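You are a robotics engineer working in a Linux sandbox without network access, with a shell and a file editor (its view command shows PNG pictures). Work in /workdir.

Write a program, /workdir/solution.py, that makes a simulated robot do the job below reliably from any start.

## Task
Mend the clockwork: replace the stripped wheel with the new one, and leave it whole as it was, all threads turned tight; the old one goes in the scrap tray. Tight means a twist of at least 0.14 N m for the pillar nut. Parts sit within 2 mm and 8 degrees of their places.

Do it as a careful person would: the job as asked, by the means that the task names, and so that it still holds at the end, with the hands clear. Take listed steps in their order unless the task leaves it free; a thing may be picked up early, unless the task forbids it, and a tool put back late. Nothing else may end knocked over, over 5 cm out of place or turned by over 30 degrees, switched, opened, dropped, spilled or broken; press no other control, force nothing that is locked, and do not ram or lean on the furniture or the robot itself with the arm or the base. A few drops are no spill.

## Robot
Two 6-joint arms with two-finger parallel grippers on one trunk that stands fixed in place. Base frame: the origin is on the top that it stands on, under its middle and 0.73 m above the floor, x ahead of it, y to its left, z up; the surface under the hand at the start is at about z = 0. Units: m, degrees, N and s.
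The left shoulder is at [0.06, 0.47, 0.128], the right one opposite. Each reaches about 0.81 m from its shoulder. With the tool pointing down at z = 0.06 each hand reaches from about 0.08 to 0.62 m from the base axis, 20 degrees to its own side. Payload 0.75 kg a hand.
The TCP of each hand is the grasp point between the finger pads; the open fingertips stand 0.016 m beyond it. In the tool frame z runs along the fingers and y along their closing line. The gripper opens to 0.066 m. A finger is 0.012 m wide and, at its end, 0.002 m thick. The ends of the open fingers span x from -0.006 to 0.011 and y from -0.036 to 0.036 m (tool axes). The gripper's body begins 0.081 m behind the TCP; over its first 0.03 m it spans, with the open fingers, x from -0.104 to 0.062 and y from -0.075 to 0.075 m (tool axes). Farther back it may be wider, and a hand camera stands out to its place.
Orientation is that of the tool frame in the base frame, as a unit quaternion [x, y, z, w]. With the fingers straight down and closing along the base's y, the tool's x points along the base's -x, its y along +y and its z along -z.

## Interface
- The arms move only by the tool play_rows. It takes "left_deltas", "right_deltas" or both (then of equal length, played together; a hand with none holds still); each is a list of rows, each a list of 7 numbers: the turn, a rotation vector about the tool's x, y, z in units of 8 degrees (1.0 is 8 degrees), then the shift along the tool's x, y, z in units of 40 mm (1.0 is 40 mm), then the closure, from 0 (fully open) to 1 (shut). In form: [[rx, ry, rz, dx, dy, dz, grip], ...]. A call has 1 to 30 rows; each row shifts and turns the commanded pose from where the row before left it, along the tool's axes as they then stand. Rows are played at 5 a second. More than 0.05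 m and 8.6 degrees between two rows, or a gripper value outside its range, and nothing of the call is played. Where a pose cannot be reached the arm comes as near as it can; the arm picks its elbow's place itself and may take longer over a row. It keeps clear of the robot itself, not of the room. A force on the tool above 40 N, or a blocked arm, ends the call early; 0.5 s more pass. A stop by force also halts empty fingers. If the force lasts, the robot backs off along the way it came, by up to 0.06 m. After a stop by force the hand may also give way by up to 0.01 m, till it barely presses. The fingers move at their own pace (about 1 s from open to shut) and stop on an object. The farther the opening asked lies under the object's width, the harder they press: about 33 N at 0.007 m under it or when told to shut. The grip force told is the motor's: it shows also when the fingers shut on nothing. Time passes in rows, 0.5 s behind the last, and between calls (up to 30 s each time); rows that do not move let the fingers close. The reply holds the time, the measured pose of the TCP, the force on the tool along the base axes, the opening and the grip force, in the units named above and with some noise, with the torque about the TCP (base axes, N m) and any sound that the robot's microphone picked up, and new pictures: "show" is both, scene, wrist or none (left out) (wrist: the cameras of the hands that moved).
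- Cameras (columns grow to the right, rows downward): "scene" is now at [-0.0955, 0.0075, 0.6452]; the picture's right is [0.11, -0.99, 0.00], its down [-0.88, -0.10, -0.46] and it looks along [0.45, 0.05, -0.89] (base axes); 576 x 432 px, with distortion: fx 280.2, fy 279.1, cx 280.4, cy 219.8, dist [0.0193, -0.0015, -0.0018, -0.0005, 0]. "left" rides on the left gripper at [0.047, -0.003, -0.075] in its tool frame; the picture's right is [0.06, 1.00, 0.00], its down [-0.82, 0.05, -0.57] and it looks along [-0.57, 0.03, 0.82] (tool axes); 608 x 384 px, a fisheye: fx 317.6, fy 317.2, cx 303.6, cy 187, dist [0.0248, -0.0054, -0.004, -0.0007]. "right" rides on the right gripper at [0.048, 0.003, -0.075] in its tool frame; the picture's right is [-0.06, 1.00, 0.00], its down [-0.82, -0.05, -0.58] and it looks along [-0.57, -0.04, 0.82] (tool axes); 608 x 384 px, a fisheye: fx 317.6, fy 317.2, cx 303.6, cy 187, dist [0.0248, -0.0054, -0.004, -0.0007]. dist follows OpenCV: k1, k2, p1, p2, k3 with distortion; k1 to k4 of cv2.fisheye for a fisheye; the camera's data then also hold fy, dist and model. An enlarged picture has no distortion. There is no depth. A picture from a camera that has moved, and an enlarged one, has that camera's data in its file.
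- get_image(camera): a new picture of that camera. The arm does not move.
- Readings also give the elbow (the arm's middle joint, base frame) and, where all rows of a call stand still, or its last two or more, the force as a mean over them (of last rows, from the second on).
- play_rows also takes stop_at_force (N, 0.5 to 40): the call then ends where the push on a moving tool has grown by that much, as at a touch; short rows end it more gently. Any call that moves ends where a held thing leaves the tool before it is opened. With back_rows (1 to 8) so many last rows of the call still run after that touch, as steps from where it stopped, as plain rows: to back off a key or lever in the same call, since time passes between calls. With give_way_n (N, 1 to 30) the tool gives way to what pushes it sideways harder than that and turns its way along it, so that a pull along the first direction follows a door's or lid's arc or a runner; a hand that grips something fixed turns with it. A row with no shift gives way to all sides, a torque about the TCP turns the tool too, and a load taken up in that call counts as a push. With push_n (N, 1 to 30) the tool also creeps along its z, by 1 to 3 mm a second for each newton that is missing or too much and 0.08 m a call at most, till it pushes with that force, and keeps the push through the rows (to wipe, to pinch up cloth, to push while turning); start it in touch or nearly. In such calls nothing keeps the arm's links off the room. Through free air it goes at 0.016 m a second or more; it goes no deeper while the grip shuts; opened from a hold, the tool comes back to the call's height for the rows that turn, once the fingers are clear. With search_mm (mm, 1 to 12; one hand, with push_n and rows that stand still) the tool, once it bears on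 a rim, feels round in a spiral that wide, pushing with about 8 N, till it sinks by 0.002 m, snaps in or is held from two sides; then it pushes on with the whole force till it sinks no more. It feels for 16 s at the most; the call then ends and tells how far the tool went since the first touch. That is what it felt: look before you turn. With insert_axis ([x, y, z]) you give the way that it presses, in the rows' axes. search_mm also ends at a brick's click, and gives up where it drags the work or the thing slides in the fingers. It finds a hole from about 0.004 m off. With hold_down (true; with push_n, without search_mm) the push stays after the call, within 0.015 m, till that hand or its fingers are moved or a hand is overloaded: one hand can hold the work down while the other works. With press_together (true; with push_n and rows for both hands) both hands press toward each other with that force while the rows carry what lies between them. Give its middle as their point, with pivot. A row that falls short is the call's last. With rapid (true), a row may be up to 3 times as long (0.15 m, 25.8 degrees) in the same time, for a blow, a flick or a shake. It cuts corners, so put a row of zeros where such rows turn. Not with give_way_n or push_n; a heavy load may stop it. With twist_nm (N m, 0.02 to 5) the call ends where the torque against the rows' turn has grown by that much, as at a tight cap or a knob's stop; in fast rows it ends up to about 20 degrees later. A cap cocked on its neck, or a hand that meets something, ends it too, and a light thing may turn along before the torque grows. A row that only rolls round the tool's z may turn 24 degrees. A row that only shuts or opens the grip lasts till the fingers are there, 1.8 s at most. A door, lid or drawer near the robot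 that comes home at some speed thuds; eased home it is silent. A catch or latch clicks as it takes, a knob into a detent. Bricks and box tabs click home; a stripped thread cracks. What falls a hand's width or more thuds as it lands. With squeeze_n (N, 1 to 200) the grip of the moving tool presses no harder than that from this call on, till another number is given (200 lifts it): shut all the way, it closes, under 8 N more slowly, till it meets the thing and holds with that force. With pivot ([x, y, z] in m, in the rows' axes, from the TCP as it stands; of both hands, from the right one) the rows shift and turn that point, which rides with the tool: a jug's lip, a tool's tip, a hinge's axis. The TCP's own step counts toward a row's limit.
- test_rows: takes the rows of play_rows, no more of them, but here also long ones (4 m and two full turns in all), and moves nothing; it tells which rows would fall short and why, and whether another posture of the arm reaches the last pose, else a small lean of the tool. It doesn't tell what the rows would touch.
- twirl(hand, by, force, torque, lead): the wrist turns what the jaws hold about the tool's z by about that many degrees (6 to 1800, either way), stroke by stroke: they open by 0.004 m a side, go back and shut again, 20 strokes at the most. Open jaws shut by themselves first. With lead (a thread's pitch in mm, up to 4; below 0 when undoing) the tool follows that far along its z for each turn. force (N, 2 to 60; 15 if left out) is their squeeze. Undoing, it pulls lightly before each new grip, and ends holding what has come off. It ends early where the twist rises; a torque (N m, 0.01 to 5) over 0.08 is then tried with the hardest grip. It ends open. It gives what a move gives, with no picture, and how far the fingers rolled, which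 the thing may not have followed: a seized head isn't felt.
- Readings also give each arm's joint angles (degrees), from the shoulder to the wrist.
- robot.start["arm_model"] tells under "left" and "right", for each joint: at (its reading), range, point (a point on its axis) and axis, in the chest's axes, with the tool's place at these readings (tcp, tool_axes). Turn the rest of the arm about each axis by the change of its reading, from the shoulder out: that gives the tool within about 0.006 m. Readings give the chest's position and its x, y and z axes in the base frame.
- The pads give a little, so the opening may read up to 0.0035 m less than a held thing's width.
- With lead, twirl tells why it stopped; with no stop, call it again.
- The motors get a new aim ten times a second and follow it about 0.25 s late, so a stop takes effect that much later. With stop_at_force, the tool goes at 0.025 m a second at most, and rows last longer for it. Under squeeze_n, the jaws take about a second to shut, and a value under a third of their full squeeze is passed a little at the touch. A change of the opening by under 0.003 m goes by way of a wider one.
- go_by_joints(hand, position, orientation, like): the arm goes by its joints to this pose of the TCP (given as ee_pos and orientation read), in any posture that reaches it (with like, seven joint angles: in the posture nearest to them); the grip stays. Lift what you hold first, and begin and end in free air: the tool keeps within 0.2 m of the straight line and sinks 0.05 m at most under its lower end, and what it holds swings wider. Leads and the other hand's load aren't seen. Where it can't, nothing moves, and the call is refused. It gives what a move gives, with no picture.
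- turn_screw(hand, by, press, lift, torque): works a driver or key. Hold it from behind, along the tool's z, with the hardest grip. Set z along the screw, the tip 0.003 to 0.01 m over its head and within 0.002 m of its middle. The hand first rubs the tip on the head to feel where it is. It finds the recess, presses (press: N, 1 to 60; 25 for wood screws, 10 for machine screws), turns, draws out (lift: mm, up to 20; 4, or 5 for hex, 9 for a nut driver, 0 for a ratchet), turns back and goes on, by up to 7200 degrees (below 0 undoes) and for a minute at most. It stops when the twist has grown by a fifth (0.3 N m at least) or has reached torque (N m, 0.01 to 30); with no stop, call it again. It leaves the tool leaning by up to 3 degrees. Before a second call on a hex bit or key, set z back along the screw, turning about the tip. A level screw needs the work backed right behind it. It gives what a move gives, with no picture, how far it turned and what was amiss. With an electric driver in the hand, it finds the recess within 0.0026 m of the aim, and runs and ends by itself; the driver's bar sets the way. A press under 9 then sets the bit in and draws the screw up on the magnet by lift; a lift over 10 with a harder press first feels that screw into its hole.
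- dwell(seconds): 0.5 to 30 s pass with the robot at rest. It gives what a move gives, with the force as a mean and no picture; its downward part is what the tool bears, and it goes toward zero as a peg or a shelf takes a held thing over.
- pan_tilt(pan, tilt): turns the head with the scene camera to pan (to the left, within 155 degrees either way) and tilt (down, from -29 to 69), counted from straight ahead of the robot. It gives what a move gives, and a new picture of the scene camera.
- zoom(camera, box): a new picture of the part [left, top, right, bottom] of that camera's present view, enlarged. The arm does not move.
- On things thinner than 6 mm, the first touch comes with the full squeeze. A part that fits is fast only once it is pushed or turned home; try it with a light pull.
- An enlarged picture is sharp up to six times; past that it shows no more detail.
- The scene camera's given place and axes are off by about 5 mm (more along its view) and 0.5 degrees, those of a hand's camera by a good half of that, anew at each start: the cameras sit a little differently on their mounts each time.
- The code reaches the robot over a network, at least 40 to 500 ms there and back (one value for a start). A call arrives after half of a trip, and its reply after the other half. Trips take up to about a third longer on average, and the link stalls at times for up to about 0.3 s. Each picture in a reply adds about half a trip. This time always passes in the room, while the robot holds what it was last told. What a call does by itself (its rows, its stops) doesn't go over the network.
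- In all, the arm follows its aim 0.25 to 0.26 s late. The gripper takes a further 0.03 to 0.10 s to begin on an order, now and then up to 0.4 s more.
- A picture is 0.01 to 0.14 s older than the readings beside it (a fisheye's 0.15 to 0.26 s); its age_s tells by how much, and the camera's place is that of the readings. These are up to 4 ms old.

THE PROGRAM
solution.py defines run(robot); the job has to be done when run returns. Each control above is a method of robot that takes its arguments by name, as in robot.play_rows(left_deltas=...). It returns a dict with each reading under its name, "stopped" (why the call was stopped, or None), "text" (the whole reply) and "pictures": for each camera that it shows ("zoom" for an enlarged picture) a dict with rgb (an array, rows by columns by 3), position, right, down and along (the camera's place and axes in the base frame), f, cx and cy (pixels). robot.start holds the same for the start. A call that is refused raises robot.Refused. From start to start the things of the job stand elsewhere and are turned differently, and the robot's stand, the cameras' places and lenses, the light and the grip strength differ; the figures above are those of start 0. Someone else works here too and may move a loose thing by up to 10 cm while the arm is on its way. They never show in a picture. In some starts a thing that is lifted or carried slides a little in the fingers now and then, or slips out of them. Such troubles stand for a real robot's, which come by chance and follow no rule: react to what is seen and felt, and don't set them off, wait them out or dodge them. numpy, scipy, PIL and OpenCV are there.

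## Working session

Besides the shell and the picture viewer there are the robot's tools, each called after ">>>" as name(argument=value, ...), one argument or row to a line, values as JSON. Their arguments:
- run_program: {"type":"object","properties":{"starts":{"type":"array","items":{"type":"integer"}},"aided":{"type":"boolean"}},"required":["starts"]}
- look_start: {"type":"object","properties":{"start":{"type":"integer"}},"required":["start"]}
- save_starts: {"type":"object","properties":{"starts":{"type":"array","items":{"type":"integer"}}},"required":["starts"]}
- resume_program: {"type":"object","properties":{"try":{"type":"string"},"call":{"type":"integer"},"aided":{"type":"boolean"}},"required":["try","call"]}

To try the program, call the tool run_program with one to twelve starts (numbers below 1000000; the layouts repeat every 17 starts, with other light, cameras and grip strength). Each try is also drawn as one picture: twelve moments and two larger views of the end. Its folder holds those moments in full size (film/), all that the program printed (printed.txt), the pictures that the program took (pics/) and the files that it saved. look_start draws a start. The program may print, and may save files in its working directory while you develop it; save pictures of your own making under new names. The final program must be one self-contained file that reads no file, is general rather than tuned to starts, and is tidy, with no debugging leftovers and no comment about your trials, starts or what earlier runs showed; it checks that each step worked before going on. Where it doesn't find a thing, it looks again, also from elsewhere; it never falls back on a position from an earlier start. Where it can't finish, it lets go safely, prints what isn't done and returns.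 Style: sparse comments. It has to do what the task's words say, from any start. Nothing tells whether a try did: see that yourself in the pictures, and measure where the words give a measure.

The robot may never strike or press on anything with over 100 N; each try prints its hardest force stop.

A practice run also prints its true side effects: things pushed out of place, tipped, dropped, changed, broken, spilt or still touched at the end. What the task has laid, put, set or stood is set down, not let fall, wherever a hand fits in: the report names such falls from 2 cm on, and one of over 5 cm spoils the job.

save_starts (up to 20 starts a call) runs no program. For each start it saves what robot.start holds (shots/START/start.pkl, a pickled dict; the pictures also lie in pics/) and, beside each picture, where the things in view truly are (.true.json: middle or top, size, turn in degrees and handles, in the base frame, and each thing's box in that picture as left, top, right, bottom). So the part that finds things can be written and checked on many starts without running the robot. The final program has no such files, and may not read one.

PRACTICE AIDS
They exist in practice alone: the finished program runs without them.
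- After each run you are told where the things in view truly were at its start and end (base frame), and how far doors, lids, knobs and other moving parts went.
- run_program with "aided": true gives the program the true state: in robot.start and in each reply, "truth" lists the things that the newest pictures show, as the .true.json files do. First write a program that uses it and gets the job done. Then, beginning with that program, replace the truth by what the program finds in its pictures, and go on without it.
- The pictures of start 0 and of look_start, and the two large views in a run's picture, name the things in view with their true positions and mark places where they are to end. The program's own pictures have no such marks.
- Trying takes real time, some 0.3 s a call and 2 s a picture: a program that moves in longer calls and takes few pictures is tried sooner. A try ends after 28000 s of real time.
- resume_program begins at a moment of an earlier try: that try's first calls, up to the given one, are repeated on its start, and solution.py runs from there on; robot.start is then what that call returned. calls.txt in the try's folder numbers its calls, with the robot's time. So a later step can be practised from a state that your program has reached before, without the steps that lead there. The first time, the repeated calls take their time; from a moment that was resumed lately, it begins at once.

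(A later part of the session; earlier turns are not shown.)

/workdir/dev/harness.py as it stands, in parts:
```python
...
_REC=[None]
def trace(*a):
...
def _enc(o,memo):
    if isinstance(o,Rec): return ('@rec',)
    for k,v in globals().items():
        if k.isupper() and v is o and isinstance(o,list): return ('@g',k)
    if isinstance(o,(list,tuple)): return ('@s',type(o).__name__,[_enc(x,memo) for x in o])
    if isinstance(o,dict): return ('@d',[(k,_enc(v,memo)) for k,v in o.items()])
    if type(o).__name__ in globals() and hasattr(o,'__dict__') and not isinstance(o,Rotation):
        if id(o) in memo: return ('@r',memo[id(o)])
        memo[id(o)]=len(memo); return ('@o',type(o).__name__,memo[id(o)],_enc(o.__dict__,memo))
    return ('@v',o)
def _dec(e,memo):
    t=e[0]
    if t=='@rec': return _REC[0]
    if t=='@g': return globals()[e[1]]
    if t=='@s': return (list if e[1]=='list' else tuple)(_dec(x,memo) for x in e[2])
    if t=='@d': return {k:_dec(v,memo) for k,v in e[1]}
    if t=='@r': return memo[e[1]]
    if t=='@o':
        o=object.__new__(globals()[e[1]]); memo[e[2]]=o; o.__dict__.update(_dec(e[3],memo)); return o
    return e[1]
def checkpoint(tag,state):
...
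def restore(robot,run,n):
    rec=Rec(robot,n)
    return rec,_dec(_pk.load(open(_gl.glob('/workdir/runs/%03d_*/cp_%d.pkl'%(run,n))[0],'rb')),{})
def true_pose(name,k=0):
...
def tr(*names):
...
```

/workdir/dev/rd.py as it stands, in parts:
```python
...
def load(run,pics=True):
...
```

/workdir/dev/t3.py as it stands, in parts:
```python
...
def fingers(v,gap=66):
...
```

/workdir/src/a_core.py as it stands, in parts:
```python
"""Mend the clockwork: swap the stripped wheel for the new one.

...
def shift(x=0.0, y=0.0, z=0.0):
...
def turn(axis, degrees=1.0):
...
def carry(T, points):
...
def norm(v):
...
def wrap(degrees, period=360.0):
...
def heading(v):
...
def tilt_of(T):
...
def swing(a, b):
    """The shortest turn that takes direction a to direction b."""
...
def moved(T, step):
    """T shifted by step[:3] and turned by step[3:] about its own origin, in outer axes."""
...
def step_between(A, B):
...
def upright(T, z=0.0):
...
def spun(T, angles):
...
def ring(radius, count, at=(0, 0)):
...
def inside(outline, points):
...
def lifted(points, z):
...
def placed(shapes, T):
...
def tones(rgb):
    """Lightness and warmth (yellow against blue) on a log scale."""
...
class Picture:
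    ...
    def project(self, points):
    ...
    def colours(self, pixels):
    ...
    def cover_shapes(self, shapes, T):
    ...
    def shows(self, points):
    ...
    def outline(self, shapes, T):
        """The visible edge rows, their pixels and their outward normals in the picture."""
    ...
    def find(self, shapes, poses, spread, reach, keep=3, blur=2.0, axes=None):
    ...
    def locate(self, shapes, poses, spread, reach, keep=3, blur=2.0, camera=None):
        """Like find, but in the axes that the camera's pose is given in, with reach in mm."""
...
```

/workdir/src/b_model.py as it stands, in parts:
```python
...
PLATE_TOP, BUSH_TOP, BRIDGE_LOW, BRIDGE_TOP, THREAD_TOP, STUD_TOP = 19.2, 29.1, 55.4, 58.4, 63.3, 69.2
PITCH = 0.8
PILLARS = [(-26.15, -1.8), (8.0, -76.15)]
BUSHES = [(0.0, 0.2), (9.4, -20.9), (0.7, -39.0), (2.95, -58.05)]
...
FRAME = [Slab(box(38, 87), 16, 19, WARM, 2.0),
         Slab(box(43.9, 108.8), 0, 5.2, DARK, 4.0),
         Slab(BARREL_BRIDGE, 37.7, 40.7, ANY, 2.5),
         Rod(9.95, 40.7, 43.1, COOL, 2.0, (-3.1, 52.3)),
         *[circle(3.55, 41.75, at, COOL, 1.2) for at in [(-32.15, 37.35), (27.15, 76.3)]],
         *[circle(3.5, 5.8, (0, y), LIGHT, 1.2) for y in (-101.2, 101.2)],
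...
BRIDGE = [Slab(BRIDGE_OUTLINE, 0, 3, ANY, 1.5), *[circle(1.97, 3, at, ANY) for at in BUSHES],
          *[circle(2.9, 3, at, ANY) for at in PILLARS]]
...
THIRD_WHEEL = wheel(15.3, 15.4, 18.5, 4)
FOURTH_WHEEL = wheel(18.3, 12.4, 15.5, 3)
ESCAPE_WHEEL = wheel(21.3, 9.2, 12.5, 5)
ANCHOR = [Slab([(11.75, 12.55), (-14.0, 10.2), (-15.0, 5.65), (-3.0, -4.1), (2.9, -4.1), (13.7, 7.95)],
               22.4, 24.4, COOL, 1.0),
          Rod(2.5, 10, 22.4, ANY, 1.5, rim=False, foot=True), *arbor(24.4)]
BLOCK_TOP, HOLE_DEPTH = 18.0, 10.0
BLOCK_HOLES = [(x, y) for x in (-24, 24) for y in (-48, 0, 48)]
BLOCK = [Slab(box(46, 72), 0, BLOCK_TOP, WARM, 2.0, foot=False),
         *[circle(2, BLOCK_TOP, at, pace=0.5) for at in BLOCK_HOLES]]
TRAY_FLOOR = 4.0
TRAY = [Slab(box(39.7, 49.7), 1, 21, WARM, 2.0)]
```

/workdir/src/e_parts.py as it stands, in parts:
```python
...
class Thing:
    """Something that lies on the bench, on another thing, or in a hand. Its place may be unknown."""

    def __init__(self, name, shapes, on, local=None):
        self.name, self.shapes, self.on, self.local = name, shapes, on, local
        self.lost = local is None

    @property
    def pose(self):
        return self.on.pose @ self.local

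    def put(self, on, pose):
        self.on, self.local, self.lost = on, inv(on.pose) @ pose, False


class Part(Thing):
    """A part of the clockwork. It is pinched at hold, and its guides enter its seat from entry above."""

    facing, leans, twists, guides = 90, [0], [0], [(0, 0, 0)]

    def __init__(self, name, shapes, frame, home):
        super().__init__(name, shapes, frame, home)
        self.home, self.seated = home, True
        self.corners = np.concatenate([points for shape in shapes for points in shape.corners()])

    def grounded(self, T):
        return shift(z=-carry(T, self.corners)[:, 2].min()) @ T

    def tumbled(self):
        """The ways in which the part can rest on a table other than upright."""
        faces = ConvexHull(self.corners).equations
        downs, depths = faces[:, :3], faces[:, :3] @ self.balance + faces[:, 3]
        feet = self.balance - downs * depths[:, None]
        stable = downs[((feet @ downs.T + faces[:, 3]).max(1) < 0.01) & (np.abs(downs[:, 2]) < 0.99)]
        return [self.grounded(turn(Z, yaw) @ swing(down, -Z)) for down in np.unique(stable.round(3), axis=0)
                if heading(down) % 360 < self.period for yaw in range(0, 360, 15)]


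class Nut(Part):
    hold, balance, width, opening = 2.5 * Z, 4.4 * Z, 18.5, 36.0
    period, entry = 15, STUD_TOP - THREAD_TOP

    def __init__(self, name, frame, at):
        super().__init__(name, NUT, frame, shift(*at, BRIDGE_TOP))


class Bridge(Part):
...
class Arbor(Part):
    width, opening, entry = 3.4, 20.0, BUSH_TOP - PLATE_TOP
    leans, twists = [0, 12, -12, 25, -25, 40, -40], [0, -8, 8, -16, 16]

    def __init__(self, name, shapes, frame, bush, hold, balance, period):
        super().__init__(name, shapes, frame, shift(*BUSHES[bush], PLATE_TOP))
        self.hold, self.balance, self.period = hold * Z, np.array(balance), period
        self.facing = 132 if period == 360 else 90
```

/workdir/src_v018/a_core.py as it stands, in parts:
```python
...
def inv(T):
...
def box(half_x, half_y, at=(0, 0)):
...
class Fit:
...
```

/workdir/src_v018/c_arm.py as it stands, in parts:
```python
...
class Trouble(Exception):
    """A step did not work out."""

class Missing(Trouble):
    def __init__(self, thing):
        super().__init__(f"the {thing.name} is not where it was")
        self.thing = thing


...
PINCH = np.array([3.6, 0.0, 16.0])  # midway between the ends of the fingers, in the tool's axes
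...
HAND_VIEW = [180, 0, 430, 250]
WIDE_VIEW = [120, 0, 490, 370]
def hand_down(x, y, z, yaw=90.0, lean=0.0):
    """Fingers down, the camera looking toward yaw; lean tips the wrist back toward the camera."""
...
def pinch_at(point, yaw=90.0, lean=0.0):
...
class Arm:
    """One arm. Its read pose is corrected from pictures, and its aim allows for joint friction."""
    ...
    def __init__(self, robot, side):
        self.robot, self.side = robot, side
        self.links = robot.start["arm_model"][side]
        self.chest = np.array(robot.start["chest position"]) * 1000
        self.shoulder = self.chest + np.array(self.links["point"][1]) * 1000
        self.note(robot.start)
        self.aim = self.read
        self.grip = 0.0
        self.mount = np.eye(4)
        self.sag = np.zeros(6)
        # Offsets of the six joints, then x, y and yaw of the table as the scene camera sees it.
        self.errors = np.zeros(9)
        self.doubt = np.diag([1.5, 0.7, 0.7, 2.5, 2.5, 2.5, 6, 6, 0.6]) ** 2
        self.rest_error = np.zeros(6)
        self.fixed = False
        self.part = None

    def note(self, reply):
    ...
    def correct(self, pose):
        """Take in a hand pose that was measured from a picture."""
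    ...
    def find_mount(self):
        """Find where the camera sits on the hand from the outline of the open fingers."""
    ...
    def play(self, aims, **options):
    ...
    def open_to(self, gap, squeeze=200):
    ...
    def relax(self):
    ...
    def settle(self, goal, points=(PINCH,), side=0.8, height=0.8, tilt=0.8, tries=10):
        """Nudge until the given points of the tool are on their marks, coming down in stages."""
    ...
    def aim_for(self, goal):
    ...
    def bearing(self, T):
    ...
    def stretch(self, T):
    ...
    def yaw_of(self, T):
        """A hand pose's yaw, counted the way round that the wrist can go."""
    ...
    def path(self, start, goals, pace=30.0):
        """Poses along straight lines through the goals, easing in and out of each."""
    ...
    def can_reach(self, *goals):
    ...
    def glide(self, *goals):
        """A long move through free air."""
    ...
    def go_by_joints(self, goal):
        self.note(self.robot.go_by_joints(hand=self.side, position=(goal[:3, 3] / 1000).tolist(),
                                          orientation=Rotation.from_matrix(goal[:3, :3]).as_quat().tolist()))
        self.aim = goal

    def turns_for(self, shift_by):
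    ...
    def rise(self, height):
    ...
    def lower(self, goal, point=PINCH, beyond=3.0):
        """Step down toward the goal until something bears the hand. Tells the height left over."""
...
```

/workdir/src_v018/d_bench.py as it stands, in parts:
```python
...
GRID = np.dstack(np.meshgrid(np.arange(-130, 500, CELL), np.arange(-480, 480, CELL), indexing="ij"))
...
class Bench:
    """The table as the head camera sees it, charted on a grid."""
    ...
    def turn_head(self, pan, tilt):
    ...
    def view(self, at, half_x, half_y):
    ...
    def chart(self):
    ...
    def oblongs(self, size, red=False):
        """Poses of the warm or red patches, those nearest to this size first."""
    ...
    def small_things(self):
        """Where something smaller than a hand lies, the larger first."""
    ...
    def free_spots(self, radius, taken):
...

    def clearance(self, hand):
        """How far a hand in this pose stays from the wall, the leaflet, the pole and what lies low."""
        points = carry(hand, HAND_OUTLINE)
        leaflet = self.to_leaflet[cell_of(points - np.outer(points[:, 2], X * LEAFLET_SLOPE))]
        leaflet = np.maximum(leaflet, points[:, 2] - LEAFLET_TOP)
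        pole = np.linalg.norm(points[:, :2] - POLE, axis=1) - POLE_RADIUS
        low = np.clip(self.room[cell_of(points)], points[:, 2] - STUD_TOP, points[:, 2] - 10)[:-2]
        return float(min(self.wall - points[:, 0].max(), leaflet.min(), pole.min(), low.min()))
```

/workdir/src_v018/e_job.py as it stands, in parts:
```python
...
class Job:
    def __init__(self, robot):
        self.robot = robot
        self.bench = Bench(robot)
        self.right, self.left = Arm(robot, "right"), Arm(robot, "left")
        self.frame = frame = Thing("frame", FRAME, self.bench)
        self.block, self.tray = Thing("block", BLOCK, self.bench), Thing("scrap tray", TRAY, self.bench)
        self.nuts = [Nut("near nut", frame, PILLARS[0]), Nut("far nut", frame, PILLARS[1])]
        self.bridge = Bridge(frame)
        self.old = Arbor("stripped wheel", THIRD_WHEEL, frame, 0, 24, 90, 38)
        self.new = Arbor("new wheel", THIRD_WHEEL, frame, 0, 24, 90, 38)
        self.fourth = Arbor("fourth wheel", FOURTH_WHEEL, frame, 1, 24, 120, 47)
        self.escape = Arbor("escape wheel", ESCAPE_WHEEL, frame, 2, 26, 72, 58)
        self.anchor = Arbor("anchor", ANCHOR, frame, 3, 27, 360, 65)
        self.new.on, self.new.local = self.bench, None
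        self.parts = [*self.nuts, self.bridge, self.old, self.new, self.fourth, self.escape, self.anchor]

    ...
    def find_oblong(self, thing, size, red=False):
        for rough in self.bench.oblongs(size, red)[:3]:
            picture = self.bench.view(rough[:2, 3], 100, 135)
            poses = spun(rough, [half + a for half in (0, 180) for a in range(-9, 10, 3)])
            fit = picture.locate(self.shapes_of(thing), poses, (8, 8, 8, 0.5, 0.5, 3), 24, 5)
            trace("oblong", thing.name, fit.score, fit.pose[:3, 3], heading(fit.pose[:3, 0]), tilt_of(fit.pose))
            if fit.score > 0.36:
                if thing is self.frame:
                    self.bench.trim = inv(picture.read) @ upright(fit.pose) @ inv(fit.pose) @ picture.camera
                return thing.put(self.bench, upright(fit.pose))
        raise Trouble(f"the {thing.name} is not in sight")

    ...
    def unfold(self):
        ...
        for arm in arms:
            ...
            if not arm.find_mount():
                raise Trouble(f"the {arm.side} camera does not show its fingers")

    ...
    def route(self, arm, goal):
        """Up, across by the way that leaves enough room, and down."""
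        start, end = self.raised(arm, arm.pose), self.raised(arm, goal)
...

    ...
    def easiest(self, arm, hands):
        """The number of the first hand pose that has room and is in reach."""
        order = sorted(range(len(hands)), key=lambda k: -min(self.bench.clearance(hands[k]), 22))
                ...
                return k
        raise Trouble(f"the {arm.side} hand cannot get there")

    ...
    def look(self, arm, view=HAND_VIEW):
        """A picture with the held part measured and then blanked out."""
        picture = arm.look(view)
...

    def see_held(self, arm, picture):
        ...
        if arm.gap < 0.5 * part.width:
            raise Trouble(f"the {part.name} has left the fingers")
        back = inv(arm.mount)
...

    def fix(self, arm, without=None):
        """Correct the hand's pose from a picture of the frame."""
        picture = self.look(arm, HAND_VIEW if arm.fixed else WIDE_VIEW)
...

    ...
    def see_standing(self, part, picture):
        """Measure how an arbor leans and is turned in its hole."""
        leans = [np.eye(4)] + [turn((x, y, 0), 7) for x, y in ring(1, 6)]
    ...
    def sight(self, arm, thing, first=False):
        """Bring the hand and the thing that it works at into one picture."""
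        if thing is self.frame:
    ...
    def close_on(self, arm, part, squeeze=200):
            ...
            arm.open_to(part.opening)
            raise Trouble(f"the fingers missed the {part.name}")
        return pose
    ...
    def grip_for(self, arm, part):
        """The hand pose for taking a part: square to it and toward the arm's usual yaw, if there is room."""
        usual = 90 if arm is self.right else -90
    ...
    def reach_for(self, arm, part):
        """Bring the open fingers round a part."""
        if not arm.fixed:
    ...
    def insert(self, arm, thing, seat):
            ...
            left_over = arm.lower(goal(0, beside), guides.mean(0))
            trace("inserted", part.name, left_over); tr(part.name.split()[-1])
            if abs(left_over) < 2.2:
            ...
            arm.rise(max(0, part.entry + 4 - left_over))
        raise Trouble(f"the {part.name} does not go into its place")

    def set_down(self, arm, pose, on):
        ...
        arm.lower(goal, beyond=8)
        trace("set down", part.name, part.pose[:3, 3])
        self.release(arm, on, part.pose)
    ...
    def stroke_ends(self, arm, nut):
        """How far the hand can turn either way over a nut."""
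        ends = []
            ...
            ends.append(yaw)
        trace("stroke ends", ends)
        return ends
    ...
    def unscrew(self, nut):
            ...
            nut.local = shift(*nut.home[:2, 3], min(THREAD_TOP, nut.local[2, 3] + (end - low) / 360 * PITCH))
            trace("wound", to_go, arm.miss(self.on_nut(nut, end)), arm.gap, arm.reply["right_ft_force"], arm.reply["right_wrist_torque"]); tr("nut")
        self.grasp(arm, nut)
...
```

```bash
cd /workdir && cat > src/f_job.py <<'EOF'


# ---------------------------------------------------------------- the job

TRAVEL_HEIGHT = 88.0
PARKED = {"left": hand_down(130, 290, 320, -70), "right": hand_down(130, -290, 320, 70)}
SNUG, TIGHT_ENOUGH, TIGHT = 0.12, 0.22, 0.3  # N m


class Job:
    def __init__(self, robot):
        self.robot = robot
        self.bench = Bench(robot)
        self.arms = self.right, self.left = Arm(robot, "right"), Arm(robot, "left")
        self.frame = frame = Thing("frame", FRAME, self.bench)
        self.block, self.tray = Thing("block", BLOCK, self.bench), Thing("scrap tray", TRAY, self.bench)
        self.nuts = [Nut("near nut", frame, PILLARS[0]), Nut("far nut", frame, PILLARS[1])]
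        self.bridge = Bridge(frame)
        self.old = Arbor("stripped wheel", THIRD_WHEEL, frame, 0, 24, (0, 0, 17), 90)
        self.new = Arbor("new wheel", THIRD_WHEEL, frame, 0, 24, (0, 0, 17), 90)
        self.fourth = Arbor("fourth wheel", FOURTH_WHEEL, frame, 1, 24, (0, 0, 18.5), 120)
        self.escape = Arbor("escape wheel", ESCAPE_WHEEL, frame, 2, 26, (0, 0, 21.5), 72)
        self.anchor = Arbor("anchor", ANCHOR, frame, 3, 27, (0, 3, 22), 360)
        self.new.on, self.new.lost, self.new.seated = self.bench, True, False
        self.stack = [self.new, self.fourth, self.escape, self.anchor, self.bridge, *self.nuts]
        self.parts = [self.old, *self.stack]
        self.anchor_set = False

    def shapes_of(self, thing):
        return thing.shapes + [shape for part in self.parts if part.on is thing
                               for shape in placed(part.shapes, part.local)]

    # Finding things with the head camera

    def find_oblong(self, thing):
        size = 2 * thing.shapes[0].outline[2] + 4
        for rough in self.bench.oblongs(size, red=thing is self.tray)[:3]:
            picture = self.bench.view(rough[:2, 3], 100, 135)
            poses = spun(rough, [half + a for half in (0, 180) for a in range(-9, 10, 3)])
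            poses = [pose for pose in poses if thing.lost or pose[:3, 0] @ thing.pose[:3, 0] > 0]
            fit = picture.locate(self.shapes_of(thing), poses, (8, 8, 8, 0.5, 0.5, 3), 24, 5)
            trace("oblong", thing.name, fit.score, fit.pose[:3, 3], heading(fit.pose[:3, 0]), tilt_of(fit.pose))
            if fit.score > 0.36:
                if thing is self.frame:
                    self.bench.trim = inv(picture.read) @ upright(fit.pose) @ inv(fit.pose) @ picture.camera
                    self.bench.chart()
                thing.put(self.bench, upright(fit.pose))
                return True
        return False

    def find_part(self, part):
        others = [carry(p.pose, p.balance)[:2] for p in self.parts if p is not part and not p.lost]
        best = Fit(np.eye(4))
        for at in self.bench.small_things()[:8]:
            if best.score > 0.6 or min(norm(at - other) for other in others) < 20:
                continue
            picture = self.bench.view(at, 55, 75)
            for ways in (spun(np.eye(4), range(0, part.period, 6)), part.tumbled()):
                if best.score < 0.6:
                    poses = [shift(*at - carry(T, part.balance)[:2]) @ T for T in ways]
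                    fit = picture.locate(part.shapes, poses, (4, 4, 1, 4, 4, 8), 18, 8)
                    trace("part", part.name, at, fit.score, fit.pose[:3, 3], heading(fit.pose[:3, 0]), tilt_of(fit.pose))
                    best = max(best, fit, key=lambda f: f.score)
        if best.score > 0.38:
            part.put(self.bench, upright(best.pose) if tilt_of(best.pose) < 15 else best.pose)
        return best.score > 0.38

    def survey(self, things):
        """With the arms out of the way, chart the table and look for these things."""
        for arm in self.arms:
            self.park(arm)
        for pan, tilt in ((0, 66), (-30, 62), (30, 62), (0, 69)):
            self.bench.turn_head(pan, tilt)
            self.bench.chart()
            things = [thing for thing in things
                      if not (self.find_part(thing) if thing in self.parts else self.find_oblong(thing))]
            if not things:
                return

    # Moving about

    def unfold(self):
        for arm in self.arms:
            x, y, z = arm.read[:3, 3]
            up = max(0, 330 - z) if arm.stretch(arm.read) < 420 else 0
            arm.glide(shift(-5, 0, up) @ arm.read, shift(min(-30, 235 - x), 0, up) @ arm.read)
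        for arm in 2 * sorted(self.arms, key=lambda arm: -arm.stretch(arm.read)):
            if not self.is_parked(arm):
                arm.go_by_joints(PARKED[arm.side])
        for arm in self.arms:
            self.park(arm)
            for beside in (50, -50, 0):
                if arm.find_mount():
                    break
                arm.glide(PARKED[arm.side] @ shift(beside))
            else:
                raise Trouble(f"the {arm.side} camera does not show its fingers")

    def raised(self, arm, hand):
        lowest = carry(hand, PINCH)[2]
        if arm.part:
            lowest = min(lowest, carry(hand @ arm.part.local, arm.part.corners)[:, 2].min())
        return shift(z=max(0, TRAVEL_HEIGHT - lowest)) @ hand

    def route(self, arm, goal):
        """Up, across by the way that leaves enough room, and down."""
        start, end = self.raised(arm, arm.pose), self.raised(arm, goal)
        enough = min(self.bench.clearance(start), self.bench.clearance(end), 20) - 3
        side = np.sign(arm.shoulder[1])
        vias = [shift(x - T[0, 3], y * side - T[1, 3]) @ T
                for x in (140, 190, 240) for y in (0, 100, 170, 240) for T in (start, end)]
        vias.sort(key=lambda T: norm((T - start)[:3, 3]) + norm((T - end)[:3, 3]))
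        ways = [[end]] + [[via, end] for via in vias]
        way = max(ways, key=lambda way: min(enough, *map(self.bench.clearance, arm.path(start, way))))
        return [start, *way, goal]

    def travel(self, arm, goal):
        arm.glide(*self.route(arm, goal))

    def is_parked(self, arm):
        return norm((arm.pose - PARKED[arm.side])[:3, 3]) < 60

    def park(self, arm):
        if not self.is_parked(arm):
            self.travel(arm, PARKED[arm.side])

    def easiest(self, arm, hands):
        """The number of the first hand pose that has room and is in reach."""
        room = [min(self.bench.clearance(hand), 22) for hand in hands]
        for k in sorted(range(len(hands)), key=lambda k: -room[k])[:40]:
            if room[k] > 0 and arm.can_reach(*self.route(arm, hands[k])):
                trace("easiest", k, hands[k][:3, 3], arm.yaw_of(hands[k]), 180 - tilt_of(hands[k]), self.bench.clearance(hands[k]))
                return k
        raise OutOfReach(f"the {arm.side} hand cannot get there")

    # Looking with a hand camera

    def look(self, arm, view=HAND_VIEW):
        """A picture with the held part measured and then blanked out."""
        picture = arm.look(view)
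        if arm.part:
            self.see_held(arm, picture)
            picture.cover_shapes(arm.part.shapes, inv(arm.mount) @ arm.part.local)
        return picture

    def see_held(self, arm, picture):
        part = arm.part
        if arm.is_empty:
            raise Trouble(f"the {part.name} has left the fingers")
        back = inv(arm.mount)
        fit = picture.fit(part.shapes, back @ part.local, (0.8, 0.3, 0.4, 0.3, 0.7, 3), 8, axes=back[:3, :3])
        fit.pose = arm.mount @ fit.pose
        slid = [pose for tip in range(-12, 13, 4) for down in (0, 3, 6) for pose in
                spun(shift(*PINCH + down * Z) @ turn(Y, tip) @ shift(*-PINCH) @ part.local, part.twists)]
        other = picture.locate(part.shapes, slid, (2, 0.5, 1.5, 0.5, 2.5, 4), 4, 6, camera=arm.mount)
        trace("held", part.name, fit.score, step_between(part.local, fit.pose), other.score, step_between(part.local, other.pose), arm.gap)
        part.local = other.pose if other.score > 1.15 * fit.score + 0.02 else fit.pose

    def fix(self, arm):
        """Correct the hand's pose from a picture of the frame."""
        picture = self.look(arm, HAND_VIEW if arm.fixed else WIDE_VIEW)
        shapes, T = self.shapes_of(self.frame), inv(picture.camera) @ self.frame.pose
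        fit = picture.find(shapes, [T], (3, 0.5), 20, 2)
        if fit.score < 0.45 or not arm.fixed:
            poses = [T @ shift(z=z) @ turn(Z, a) for z in (-8, 0, 8) for a in range(-8, 9, 2)]
            rough = picture.find(shapes, poses, (10, 4), 90, 5, 3)
            fit = max(fit, picture.fit(shapes, rough.pose, (10, 4), 6), key=lambda f: f.score)
        pose = self.frame.pose @ inv(arm.mount @ fit.pose)
        trace("fix", fit.score, step_between(arm.pose, pose))
        if fit.score < 0.33:
            raise Missing(self.frame)
        arm.correct(pose)
        picture.camera = arm.pose @ arm.mount
        return picture

    def see(self, thing, picture, poses, spread, reach):
        fit = picture.locate(thing.shapes, poses, spread, reach, 5)
        trace("see", thing.name, fit.score, step_between(thing.pose, fit.pose), fit.pose[:3, 3], tilt_of(fit.pose), heading(fit.pose[:3, 0]))
        if fit.score < 0.33:
            raise Missing(thing)
        thing.put(thing.on, fit.pose)

    def see_standing(self, part, picture):
        """Measure how an arbor leans and is turned in its hole."""
        leans = [np.eye(4)] + [turn((x, y, 0), 7) for x, y in ring(1, 6)]
        poses = [pose for lean in leans for pose in
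                 spun(upright(part.pose, part.pose[2, 3]) @ lean, np.arange(0, part.period, 8) - part.period / 2)]
        self.see(part, picture, poses, (0.6, 0.6, 0.6, 5, 5, 6), 1.5)

    def see_bridge(self, picture):
        """Measure how the bridge lies on its pillars."""
        home = self.frame.pose @ self.bridge.home
        middle = shift(*np.mean(PILLARS, 0))
        leans = [np.eye(4)] + [turn((x, y, 0), a) for x, y in ring(1, 8) for a in (4, 8)]
        poses = [home @ shift(z=z) @ middle @ lean @ inv(middle) for z in (0, 2.5, 5) for lean in leans]
        self.see(self.bridge, picture, poses, (0.3, 0.3, 1.5, 2, 2, 0.6), 1)

    def sight(self, arm, thing, first=False):
        """Bring the hand and the thing that it works at into one picture."""
        if thing is self.frame:
            return self.fix(arm)
        picture = self.look(arm, WIDE_VIEW if first else HAND_VIEW)
        covered = picture.covered.copy()
        for part in self.parts:
            if part.on is thing:
                picture.cover_shapes(part.shapes, inv(picture.camera) @ part.pose)
        if tilt_of(thing.pose) > 20:
            poses = [moved(pose, np.r_[0, 0, 0, 0, 0, a]) for a in (-8, 0, 8)
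                     for pose in spun(thing.pose, range(-40, 41, 10))]
            self.see(thing, picture, poses, (4, 4, 2, 3, 3, 5), 16 if first else 3)
        elif first:
            self.see(thing, picture, spun(thing.pose, (0, -3, 3)), (4, 4, 2, 0.6, 0.6, 2), 16)
        else:
            self.see(thing, picture, [thing.pose], (1.5, 1.5, 0.8, 0.3, 0.3, 0.6), 3)
        picture.covered = covered
        return picture

    def meet_frame(self, arm):
        yaw, lean = (90, 0) if arm is self.right else (-90, 12)
        self.travel(arm, self.frame.pose @ turn(Z, yaw) @ hand_down(-45, 0, 135, 0, lean))
        self.fix(arm)

    # Taking and placing

    def close_on(self, arm, part, squeeze=200):
        arm.open_to(0, squeeze)
        trace("closed", part.name, arm.gap)
        if not 0.6 * part.width < arm.gap < part.width + 2.5:
            arm.open_to(max(part.opening, arm.gap + 6))
            raise Trouble(f"the fingers missed the {part.name}")

    def grasp(self, arm, part):
        self.close_on(arm, part)
        local = inv(arm.pose) @ part.pose
        square = swing(local[:3, 2], local[:3, 2] * (1, 0, 1)) @ local
        square[:3, 3] += carry(local, part.hold) * (1, 0, 1) - carry(square, part.hold)
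        arm.part, part.on, part.local, part.seated = part, arm, square, False

    def release(self, arm, on, pose):
        part = arm.part
        arm.relax()
        arm.open_to(part.opening)
        arm.part = None
        part.put(on, pose)

    def grip_for(self, arm, part):
        """The hand pose for taking a part: square to it and toward the arm's usual yaw, if there is room."""
        usual = 90 if arm is self.right else -90
        options = [(cost + (180 - tilt_of(hand)) / 10 + abs(wrap(heading(hand[:3, 1]) - 90 - usual)) / 60, hand)
                   for cost, hand in part.grips()]
        hands = [hand for _, hand in sorted(options, key=lambda option: option[0])]
        return hands[self.easiest(arm, hands)]

    def reach_for(self, arm, part):
        """Bring the open fingers round a part."""
        if part.lost:
            raise Missing(part)
        self.park(self.left if arm is self.right else self.right)
        if not arm.fixed:
            self.meet_frame(arm)
        landmark = part if part.on is self.bench else part.on
        grip = inv(part.pose) @ self.grip_for(arm, part)

        def goal(above):
            return shift(z=above) @ part.pose @ grip

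        arm.open_to(max(part.opening, 34))
        self.travel(arm, goal(48 if isinstance(part, Arbor) else 36))
        self.sight(arm, landmark, first=True)
        arm.settle(goal(24 if isinstance(part, Arbor) else 15), side=2, height=2)
        hand, before = goal(0), part.pose
        picture = self.sight(arm, landmark)
        if isinstance(part, Arbor) and landmark is not part:
            hand, before = goal(0), part.pose
            self.see_standing(part, picture)
        if part is not self.bridge:
            grip = inv(part.pose) @ shift(*carry(goal(0), PINCH) - carry(before @ grip, PINCH)) @ hand
        arm.open_to(part.opening)
        if part is self.bridge and part.on is self.bench:
            arm.settle(goal(7), side=1.0, height=1.5, tilt=0.5)
            arm.lower(goal(0))
            arm.relax()
        else:
            arm.settle(goal(0), side=0.9)

    def take(self, part):
        """Pick a part up, with the other hand if the usual one cannot get to it."""
        arm, other = self.arms[::-1] if part is self.old else self.arms
        try:
            self.reach_for(arm, part)
        except OutOfReach:
            arm = other
            self.reach_for(arm, part)
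        self.grasp(arm, part)
        arm.rise(16)
        arm.rise(20)
        self.look(arm)

    def insert(self, arm, thing, seat):
        """Lower the held part into its seat on a thing, and let go of it."""
        part = arm.part

        def goal(above=0.0, beside=0.0):
            return shift(z=above) @ thing.pose @ seat @ inv(part.local) @ shift(beside)

        self.travel(arm, goal(max(35, TRAVEL_HEIGHT - 8 - seat[2, 3]) if thing is self.frame else 55))
        self.sight(arm, thing, first=True)
        arm.settle(goal(part.entry + 9), carry(part.local, part.guides), side=1.5, height=1.5)
        for beside in (0, 0, 0.8, -0.8, 0, 1.6, -1.6):
            self.sight(arm, thing)
            guides = carry(part.local, part.guides)
            arm.settle(goal(part.entry + 3, beside), guides, side=0.6, height=0.6)
            left_over = arm.lower(goal(0, beside), guides.mean(0))
            trace("inserted", part.name, left_over); tr(part.name.split()[-1])
            if -2.5 < left_over < 1.8:
                return self.release(arm, thing, thing.pose @ seat)
            arm.rise(max(0, part.entry + 4 - left_over))
        raise Trouble(f"the {part.name} does not go into its place")

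    def set_down(self, arm, pose, on):
        part = arm.part
        goal = pose @ inv(part.local)
        arm.settle(shift(z=7) @ goal, side=3, height=1.5)
        arm.lower(goal, beyond=8 if tilt_of(pose) < 15 else 1)
        trace("set down", part.name, part.pose[:3, 3])
        self.release(arm, on, part.pose)
        arm.rise(25)

    def lay_aside(self, arm):
        """Lay the held part on a bare spot of the table, as upright as the hand can turn it."""
        part = arm.part
        radius = 62 if part is self.bridge else 42
        taken = [(carry(p.pose, p.balance), 60 if p is self.bridge else 20)
                 for p in self.parts if p.on is self.bench and not p.lost]
        spots = self.bench.free_spots(radius, taken)
        spots = spots[np.abs(np.linalg.norm(spots - arm.shoulder[:2], axis=1) - 370) < 150]
        best = carry(self.frame.pose, (40, 130 if part is self.old else -130, 0))[:2]
        spots = spots[np.argsort(np.linalg.norm(spots - best, axis=1))]
        yaw, lean = 90 if arm is self.right else -90, np.clip(part.lean, -32, 42)
        ways = [part.grounded(hand_down(0, 0, 0, yaw + a, lean) @ part.local) for a in (0, -60, 60, 180)]
        poses = [shift(*at - carry(T, part.balance)[:2]) @ T for at in spots[:400:3] for T in ways]
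        pose = poses[self.easiest(arm, [pose @ inv(part.local) for pose in poses])]
        self.travel(arm, shift(z=48) @ pose @ inv(part.local))
        if not self.bench.is_bare(self.look(arm, WIDE_VIEW), carry(pose, part.balance)[:2], radius - 14):
            raise Trouble("something lies on the spot")
        self.set_down(arm, pose, self.bench)
        if tilt_of(pose) > 15 or isinstance(part, Arbor):
            part.lost = True
            self.survey([part])
        else:
            self.sight(arm, part, first=True)

    def stand_in_block(self, arm):
        part = arm.part
        if self.block.lost:
            raise Missing(self.block)
        used = [p.local[:2, 3] for p in self.parts if p.on is self.block]
        holes = [carry(self.block.pose, (*at, BLOCK_TOP - HOLE_DEPTH)) for at in BLOCK_HOLES
                 if all(norm(at - other) > 10 for other in used)]
        holes.sort(key=lambda at: -at[1] + 200 * (norm((at - self.new.pose[:3, 3])[:2]) < 70))
        poses = [shift(*at) @ turn(Z, a) for a in (0, -25, 25, -50, 60, -100, 120, 180) for at in holes]
        seat = inv(self.block.pose) @ poses[self.easiest(arm, [pose @ inv(part.local) for pose in poses])]
        self.insert(arm, self.block, upright(seat, seat[2, 3]))
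        arm.rise(25)
        self.see_standing(part, self.sight(arm, self.block))

    def scrap(self, arm):
        part = arm.part
        if self.tray.lost:
            raise Missing(self.tray)
        ways = [part.grounded(hand_down(0, 0, 0, yaw, lean) @ part.local)
                for lean in (0, -12, 12) for yaw in (-90, -60, -30, 0, -130)]
        poses = [shift(*self.tray.pose[:2, 3] - carry(T, part.balance)[:2], TRAY_FLOOR) @ T for T in ways]
        place = inv(self.tray.pose) @ poses[self.easiest(arm, [pose @ inv(part.local) for pose in poses])]
        self.travel(arm, shift(z=70) @ self.tray.pose @ place @ inv(part.local))
        self.sight(arm, self.tray, first=True)
        self.set_down(arm, self.tray.pose @ place, self.tray)
        self.survey([self.tray])
        if not self.bench.is_filled(self.tray.pose):
            part.on, part.lost = self.bench, True
            raise Missing(part)

    # Nuts

    def on_nut(self, nut, yaw, up=0.0):
        return pinch_at(carry(nut.pose, nut.hold) + up * Z, yaw)

    def stroke_ends(self, arm, nut):
        """How far the hand can turn either way over a nut."""
        ends = []
        for step in (-4, 4):
            yaw = 90
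            while (abs(yaw + step - arm.bearing(nut.pose)) < 165
                   and self.bench.clearance(self.on_nut(nut, yaw + step)) > 10):
                yaw += step
            while abs(yaw - 90) > 20 and not arm.can_reach(self.on_nut(nut, yaw)):
                yaw -= 4 * step
            ends.append(yaw)
        trace("stroke ends", ends)
        return ends

    def swing_back(self, arm, nut, yaw):
        arm.open_to(nut.opening)
        back = arm.yaw_of(arm.pose) - yaw
        arm.play([arm.aim @ turn(Z, back * k / 3) for k in (1, 2, 3)], rapid=True)
        arm.settle(self.on_nut(nut, yaw), side=1.3)

    def wind(self, arm, nut, start, end, squeeze=200, **options):
        """One stroke on a nut. Tells how far the hand turned."""
        self.swing_back(arm, nut, start)
        self.close_on(arm, nut, squeeze)
        yaws = np.linspace(start, end, int(np.ceil(abs(end - start) / 23)) + 1)[1:]
        arm.play([arm.aim_for(self.on_nut(nut, yaw, 0.5 if end > start else -1)) for yaw in yaws],
                 rapid=True, **options)
        turned = arm.yaw_of(arm.pose) - start
        height = np.clip(nut.local[2, 3] + turned / 360 * PITCH, BRIDGE_TOP, THREAD_TOP)
        nut.local = shift(*nut.home[:2, 3], height)
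        trace("wound", turned, arm.gap, arm.reply["right_ft_force"], arm.reply["right_wrist_torque"]); tr("nut")
        return abs(turned)

    def unscrew(self, nut):
        arm = self.right
        self.reach_for(arm, nut)
        low, high = self.stroke_ends(arm, nut)
        nut.seated = False
        to_go = 360 * ((THREAD_TOP - nut.local[2, 3]) / PITCH + 1)
        while to_go > 90 - low:
            to_go -= self.wind(arm, nut, low, high)
        self.wind(arm, nut, low, 90)
        self.grasp(arm, nut)
        self.fix(arm)
        resting = arm.pose
        arm.rise(7)
        self.fix(arm)
        trace("free by", arm.pose[2, 3] - resting[2, 3])
        if arm.pose[2, 3] < resting[2, 3] + 2:
            arm.lower(resting)
            self.release(arm, self.frame, self.frame.pose @ shift(z=3) @ nut.home)
            raise Trouble(f"the {nut.name} is still on its thread")
        arm.rise(12)

    def tighten(self, arm, nut):
        """Turn the nut on in small steps with the hardest grip. Tells whether it took the twist."""
        def twist_at(yaw):
            arm.play([arm.aim_for(self.on_nut(nut, yaw))])
            return arm.reply[arm.side + "_wrist_torque"][2]

        self.swing_back(arm, nut, 130)
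        friction = np.mean([twist_at(yaw) for yaw in np.arange(128, 119, -1.5)])
        self.close_on(arm, nut)
        yaw, twist, most = 120, 0.0, 0.0
        while yaw > 55 and most < TIGHT:
            yaw -= 0.8 if twist > 0.08 else 1.6
            twist = twist_at(yaw) - friction
            most = max(most, twist)
            trace("   twist", yaw, twist, friction, arm.gap)
        trace("tightened", most); tr("nut")
        arm.open_to(nut.opening)
        return most > TIGHT_ENOUGH

    def screw_on(self, nut):
        """Run a nut down from where it sits between the open fingers. Tells whether it came tight."""
        arm = self.right
        low, high = self.stroke_ends(arm, nut)
        to_go = 360 * ((nut.local[2, 3] - BRIDGE_TOP) / PITCH + 4)
        while to_go > 0:
            to_go -= max(self.wind(arm, nut, high, low, squeeze=20, twist_nm=SNUG), 90)
            if arm.reply["stopped"]:
                arm.relax()
                if self.tighten(arm, nut):
                    return True
        return False

    # The steps

    def take_off(self, part):
        if isinstance(part, Nut):
            self.unscrew(part)
        else:
            self.take(part)

    def put_away(self, part):
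        arm = part.on
        try:
            if part is self.old:
                return self.scrap(arm)
            if isinstance(part, Arbor) and abs(part.lean) < 50:
                return self.stand_in_block(arm)
        except OutOfReach:
            pass
        self.lay_aside(arm)

    def put_back(self, part):
        arm, is_nut = self.right, isinstance(part, Nut)
        if is_nut and part.on is self.frame:
            self.reach_for(arm, part)
        else:
            self.take(part)
            if part.on is not arm or abs(part.lean) > 19:
                return  # it has to be put down and taken anew
            seat = shift(z=(THREAD_TOP - BRIDGE_TOP) * is_nut) @ part.home
            if part.period < 360:
                seat = seat @ turn(Z, 180 - heading(inv(part.local)[:3, 1]))
            self.insert(arm, self.frame, seat)
        part.seated = (not is_nut or self.screw_on(part)) and self.sits_home(arm, part)
        if not part.seated:
            if is_nut:
                self.unscrew(part)
            raise Trouble(f"the {part.name} does not sit in its place")

    def sits_home(self, arm, part):
        arm.rise(22)
        arm.open_to(44)
        picture = self.fix(arm)
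        if part is self.bridge:
            self.see_bridge(picture)
            trace("heights", carry(part.local, lifted(BUSHES + PILLARS, 0))[:, 2] - BRIDGE_LOW)
            return carry(part.local, lifted(BUSHES + PILLARS, 0))[:, 2].max() < BRIDGE_LOW + 1.6
        if isinstance(part, Nut):
            poses = [self.frame.pose @ shift(z=z) @ part.home for z in (0, 2, 4)]
            self.see(part, picture, poses, (0.2, 0.2, 2, 0.5, 0.5, 1), 1)
        else:
            self.see_standing(part, picture)
        off = inv(part.home) @ part.local
        trace("off", off[:3, 3], tilt_of(off), heading(off[:3, 0]))
        return norm(off[:3, 3]) < 1.8 and tilt_of(off) < 4 and (part.period < 360 or abs(heading(off[:3, 0])) < 7)

    def set_anchor(self, anchor):
        """The anchor may rock while the nuts are turned. A light pinch on its free arm brings it back."""
        arm, home = self.right, self.frame.pose @ anchor.home
        pinch = home @ pinch_at((-15.3, 6.2, 21.6), 0, 20)
        beside = home @ shift(-7) @ inv(home) @ pinch
        self.travel(arm, shift(z=30) @ beside)
        for _ in range(4):
            arm.open_to(40)
            picture = self.fix(arm)
            picture.cover_shapes(BRIDGE, inv(picture.camera) @ self.bridge.pose)
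            self.see(anchor, picture, spun(home, range(-15, 16, 3)), (0.2, 0.2, 0.2, 0.4, 0.4, 6), 0.5); tr("anchor")
            self.anchor_set = abs(heading(anchor.local[:3, 0])) < 4.5
            if self.anchor_set:
                return
            arm.open_to(18)
            arm.settle(beside)
            self.fix(arm)
            arm.settle(pinch, side=0.5, height=0.6)
            arm.open_to(6, squeeze=4); tr("anchor")
            arm.open_to(18)
            arm.settle(beside, side=2, height=2)
            arm.rise(30)
        raise Trouble("the anchor stands askew")

    def next_step(self):
        """What is to be done next, as things now stand."""
        for arm in self.arms:
            if arm.part:
                return self.put_away, arm.part
        to_fit = [part for part in self.stack if not part.seated]
        if not to_fit:
            return None if self.anchor_set else (self.set_anchor, self.anchor)
        for part in reversed(self.stack[self.stack.index(to_fit[0]) + 1:]):
            if part.on is self.frame:
                return self.take_off, part
        return (self.put_back, to_fit[0]) if self.old.on is self.tray else (self.take_off, self.old)

    def recover(self, trouble):
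        """Get the hands clear and look for whatever has gone astray."""
        for arm in self.arms:
            if not self.is_parked(arm):
                arm.relax()
            if arm.part and arm.is_empty:
                arm.part.put(self.bench, arm.part.pose)
                arm.part.lost, arm.part = True, None
            if not arm.part and arm.grip == 1 and arm.gap > 1:
                arm.open_to(arm.gap + 14)
        doubtful = [trouble.thing] if isinstance(trouble, Missing) else []
        things = [self.frame, self.block, self.tray, *self.parts]
        self.survey([thing for thing in things if thing.lost or thing in doubtful or thing.on is self.bench])

    def work(self):
        self.unfold()
        trouble, patience = Missing(self.frame), 16
        for _ in range(90):
            try:
                if trouble:
                    self.recover(trouble)
                if self.frame.lost or self.new.lost and self.bridge.seated:
                    raise Missing(self.frame if self.frame.lost else self.new)
                trouble, step = None, self.next_step()
                if step is None:
                    return
                action, part = step
                trace_step(self, action, part)
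                action(part)
            except Trouble as new_trouble:
                trouble, patience = new_trouble, patience - 1
                trace("TROUBLE", trouble); tr("")
                if not patience:
                    raise

    def finish(self):
        """Let go safely, get the hands clear and tell what is left undone."""
        for arm in self.arms:
            for action in (lambda: arm.part and self.lay_aside(arm), lambda: self.park(arm)):
                try:
                    action()
                except (Trouble, self.robot.Refused) as trouble:
                    print(f"While clearing away: {trouble}")
        undone = [f"the {part.name} is not fitted" for part in self.stack if not part.seated]
        if self.old.on is not self.tray:
            undone.append("the stripped wheel is not in the scrap tray")
        if not undone and not self.anchor_set:
            undone.append("the anchor may stand askew")
        print("Not done: " + "; ".join(undone) if undone else "The clockwork is mended.")
EOF
cat > src/z_run.py <<'EOF'


def run(robot):
    job = Job(robot)
    try:
        job.work()
    except (Trouble, robot.Refused) as trouble:
        print(f"Giving up: {trouble}")
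    job.finish()
EOF
python3 - <<'EOF'
p='/workdir/src/e_parts.py'; s=open(p).read()
s=s.replace('''    def grounded(self, T):''','''    @property
    def lean(self):
        """The lean of the hand that holds the part upright."""
        return float(np.degrees(np.arctan2(-self.local[0, 2], -self.local[2, 2])))

    def grounded(self, T):''')
s=s.replace('''

class Nut(Part):''','''
    def grips(self):
        """Hand poses for taking the part, each with a measure of how awkward the hold is."""
        pose, tilt = self.pose, tilt_of(self.pose)
        if tilt < 20:
            return [(abs(lean - 1) / 6 + min(abs(wrap(yaw, self.period)), self.period / 8) / 6,
                     pose @ pinch_at(self.hold, self.facing + yaw, lean))
                    for yaw in self.grip_yaws for lean in self.leans]
        options = []
        for side in (1, -1):
            for lean in range(-30, 43, 6):
                hand = hand_down(0, 0, 0, heading(side * pose[:3, 2]), lean)
                point = self.fallen_hold(tilt + side * lean, hand[:3, 2])
                if point is not None:
                    options.append((abs(tilt + side * lean) / 6, shift(*point) @ hand @ shift(*-PINCH)))
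        return options

    def fallen_hold(self, slant, along):
        """Where fingers that point along this way, at this slant to the part's axis, can end."""
        return carry(self.pose, self.balance) + 3 * along


class Nut(Part):''')
s=s.replace('''    facing, leans, twists, guides = 90, [0], [0], [(0, 0, 0)]''','''    facing, grip_yaws, leans, twists, guides = 90, [0], [0], [0], [(0, 0, 0)]''')
s=s.replace('''    period, entry = 15, STUD_TOP - THREAD_TOP''','''    period, entry, grip_yaws = 12, STUD_TOP - THREAD_TOP, range(0, 360, 12)''')
s=s.replace('''    leans, twists = [0, 12, -12, 25, -25, 40, -40], [0, -8, 8, -16, 16]''','''    grip_yaws, leans, twists = range(0, 360, 6), [0, 12, -12, 25, -25], [0, -8, 8, -16, 16]''')
s+='''
    def fallen_hold(self, slant, along):
        if abs(slant) < 44:
            return carry(self.pose, self.hold + (1 + abs(slant) / 12) * Z)
        return carry(self.pose, 4 * Z) + 3 * along if slant > 99 and tilt_of(self.pose) > 100 else None
'''
s=s.replace("np.unique(stable.round(3), axis=0)","np.unique(stable.round(2) + 0, axis=0)")
open(p,'w').write(s)

p='/workdir/src/c_arm.py'; s=open(p).read()
s=s.replace('''class Missing(Trouble):''','''class OutOfReach(Trouble):
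    pass


class Missing(Trouble):''').replace("is not where it was","is not in sight")
s=s.replace('''                self.aim = self.read
                raise Trouble(''','''                self.aim = self.read
                if "twist_nm" in options and self.gap > 10:
                    return
                raise Trouble(''')
s=s.replace('''    @property
    def behind(self):''','''    @property
    def is_empty(self):
        return self.gap < 1.2

    @property
    def behind(self):''')
s=s.replace('''        self.note(self.robot.go_by_joints(hand=self.side, position=(goal[:3, 3] / 1000).tolist(),
                                          orientation=Rotation.from_matrix(goal[:3, :3]).as_quat().tolist()))
        self.aim = goal
''','''        try:
            reply = self.note(self.robot.go_by_joints(
                hand=self.side, position=(goal[:3, 3] / 1000).tolist(),
                orientation=Rotation.from_matrix(goal[:3, :3]).as_quat().tolist()))
        except self.robot.Refused:
            return
        self.aim = self.read if reply["stopped"] else goal
''')
open(p,'w').write(s)

p='/workdir/src/d_bench.py'; s=open(p).read()
s=s.replace('''    def clearance(self, hand):''','''    def is_bare(self, picture, at, radius):
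        """Whether a hand camera shows nothing but table round this spot."""
        points = carry(inv(picture.camera), lifted(GRID[np.linalg.norm(GRID - at, axis=2) < radius], 0))
        warm = tones(picture.colours(picture.project(points[picture.shows(points)])[None]))[1]
        trace("bare", np.percentile(warm, (5, 30, 50, 80, 90, 95, 99)), warm.size)
        return np.mean(warm > np.percentile(warm, 30) + 0.5) < 0.05

    def is_filled(self, tray):
        """Whether something lies on the red floor of the tray."""
        floor = inside(carry(tray, lifted(box(26, 36), 0))[:, :2], GRID.reshape(-1, 2))
        trace("filled", np.mean(~self.red.ravel()[floor]))
        return np.mean(~self.red.ravel()[floor]) > 0.02

    def clearance(self, hand):''')
open(p,'w').write(s)

p='/workdir/dev/harness.py'; s=open(p).read()
s+='''_K=[0]
def trace_step(j,action,part):
    checkpoint('',j); trace('=== STEP',_K[0],action.__name__,part.name); _K[0]+=1
def revive(robot,run,n,first):
    """An old-style checkpoint, as a Job of today."""
    rec,o=restore(robot,run,n)
    rec.start=_pk.load(open('/workdir/runs/%s/log.pkl'%first,'rb'))['reply']
    j=Job(rec); j.bench.__dict__.update(o.bench.__dict__)
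    m={id(o.bench):j.bench,id(o.right):j.right,id(o.left):j.left}
    new={t.name:t for t in [j.frame,j.block,j.tray,*j.parts]}; old=[o.frame,o.block,o.tray,*o.parts]
    for t in old: m[id(t)]=new[t.name]
    for t in old:
        q=new[t.name]; q.on,q.local,q.lost=m[id(t.on)],t.local,False; q.seated=t.on is o.frame
    for a in (o.right,o.left): m[id(a)].__dict__.update({**a.__dict__,'part':a.part and m[id(a.part)]})
    return rec,j
'''
s=s.replace("'/workdir/runs/%03d_*/cp_%d.pkl'%(run,n)","'/workdir/runs/%s/cp_%d.pkl'%(run if isinstance(run,str) else '%03d_*'%run,n)")
s=s.replace('''    if isinstance(o,Rec): return ('@rec',)
''','''    if isinstance(o,Rec): return ('@rec',)
    if isinstance(o,np.ndarray) and o.size>1e5 and o.dtype!=bool: return ('@h',str(o.dtype),np.clip(o,-6e4,6e4).astype('float16'))
''').replace('''    if t=='@rec': return _REC[0]
''','''    if t=='@rec': return _REC[0]
    if t=='@h': return e[2].astype(e[1])
''')
open(p,'w').write(s)
EOF
df -h /workdir | tail -1; du -sh runs; ls -la runs/018_start0/cp_654.pkl; cd dev; cat > t19.py <<'EOF'
from views import *
class B: pose=np.eye(4)
a=Arbor('3',THIRD_WHEEL,B,0,24,(0,0,17),90)
for l in (-20,30):
    a.local=inv(pinch_at(a.hold,77,l)); print(l,a.lean)
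for T in a.tumbled()[0:48:24]+Nut('n',B,(0,0)).tumbled()[:1]:
    a.local=T
    print(tilt_of(T),[(round(c*6),round(180-tilt_of(inv(T)@h)),round(180-tilt_of(h))) for c,h in a.grips()])
print(len(Nut('n',B,(0,0)).tumbled()))
EOF
python3 t19.py
```

```text
/dev/vda        252G  2.2G   80G   3% /
645M	runs
-rw-r--r-- 1 agent agent 5528506 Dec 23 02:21 runs/018_start0/cp_654.pkl
-20 -19.999999999999993
30 29.999999999999996
36.17481137096524 [(6, 6, 30), (12, 12, 24), (18, 18, 18), (24, 24, 12), (30, 30, 6), (36, 36, 0), (42, 42, 6), (42, 42, 6), (36, 36, 0), (30, 30, 6), (24, 24, 12), (18, 18, 18), (12, 12, 24), (6, 6, 30), (0, 0, 36), (6, 6, 42)]
124.874112983744 [(101, 101, 24), (107, 107, 18), (113, 113, 12), (119, 119, 6), (125, 125, 0), (131, 131, 6), (137, 137, 12), (143, 143, 18), (149, 149, 24), (155, 155, 30), (161, 161, 36), (167, 167, 42), (155, 155, 30), (149, 149, 24), (143, 143, 18), (137, 137, 12), (131, 131, 6), (125, 125, 0), (119, 119, 6), (113, 113, 12), (107, 107, 18), (101, 101, 24)]
89.42420421476918 []
48
```

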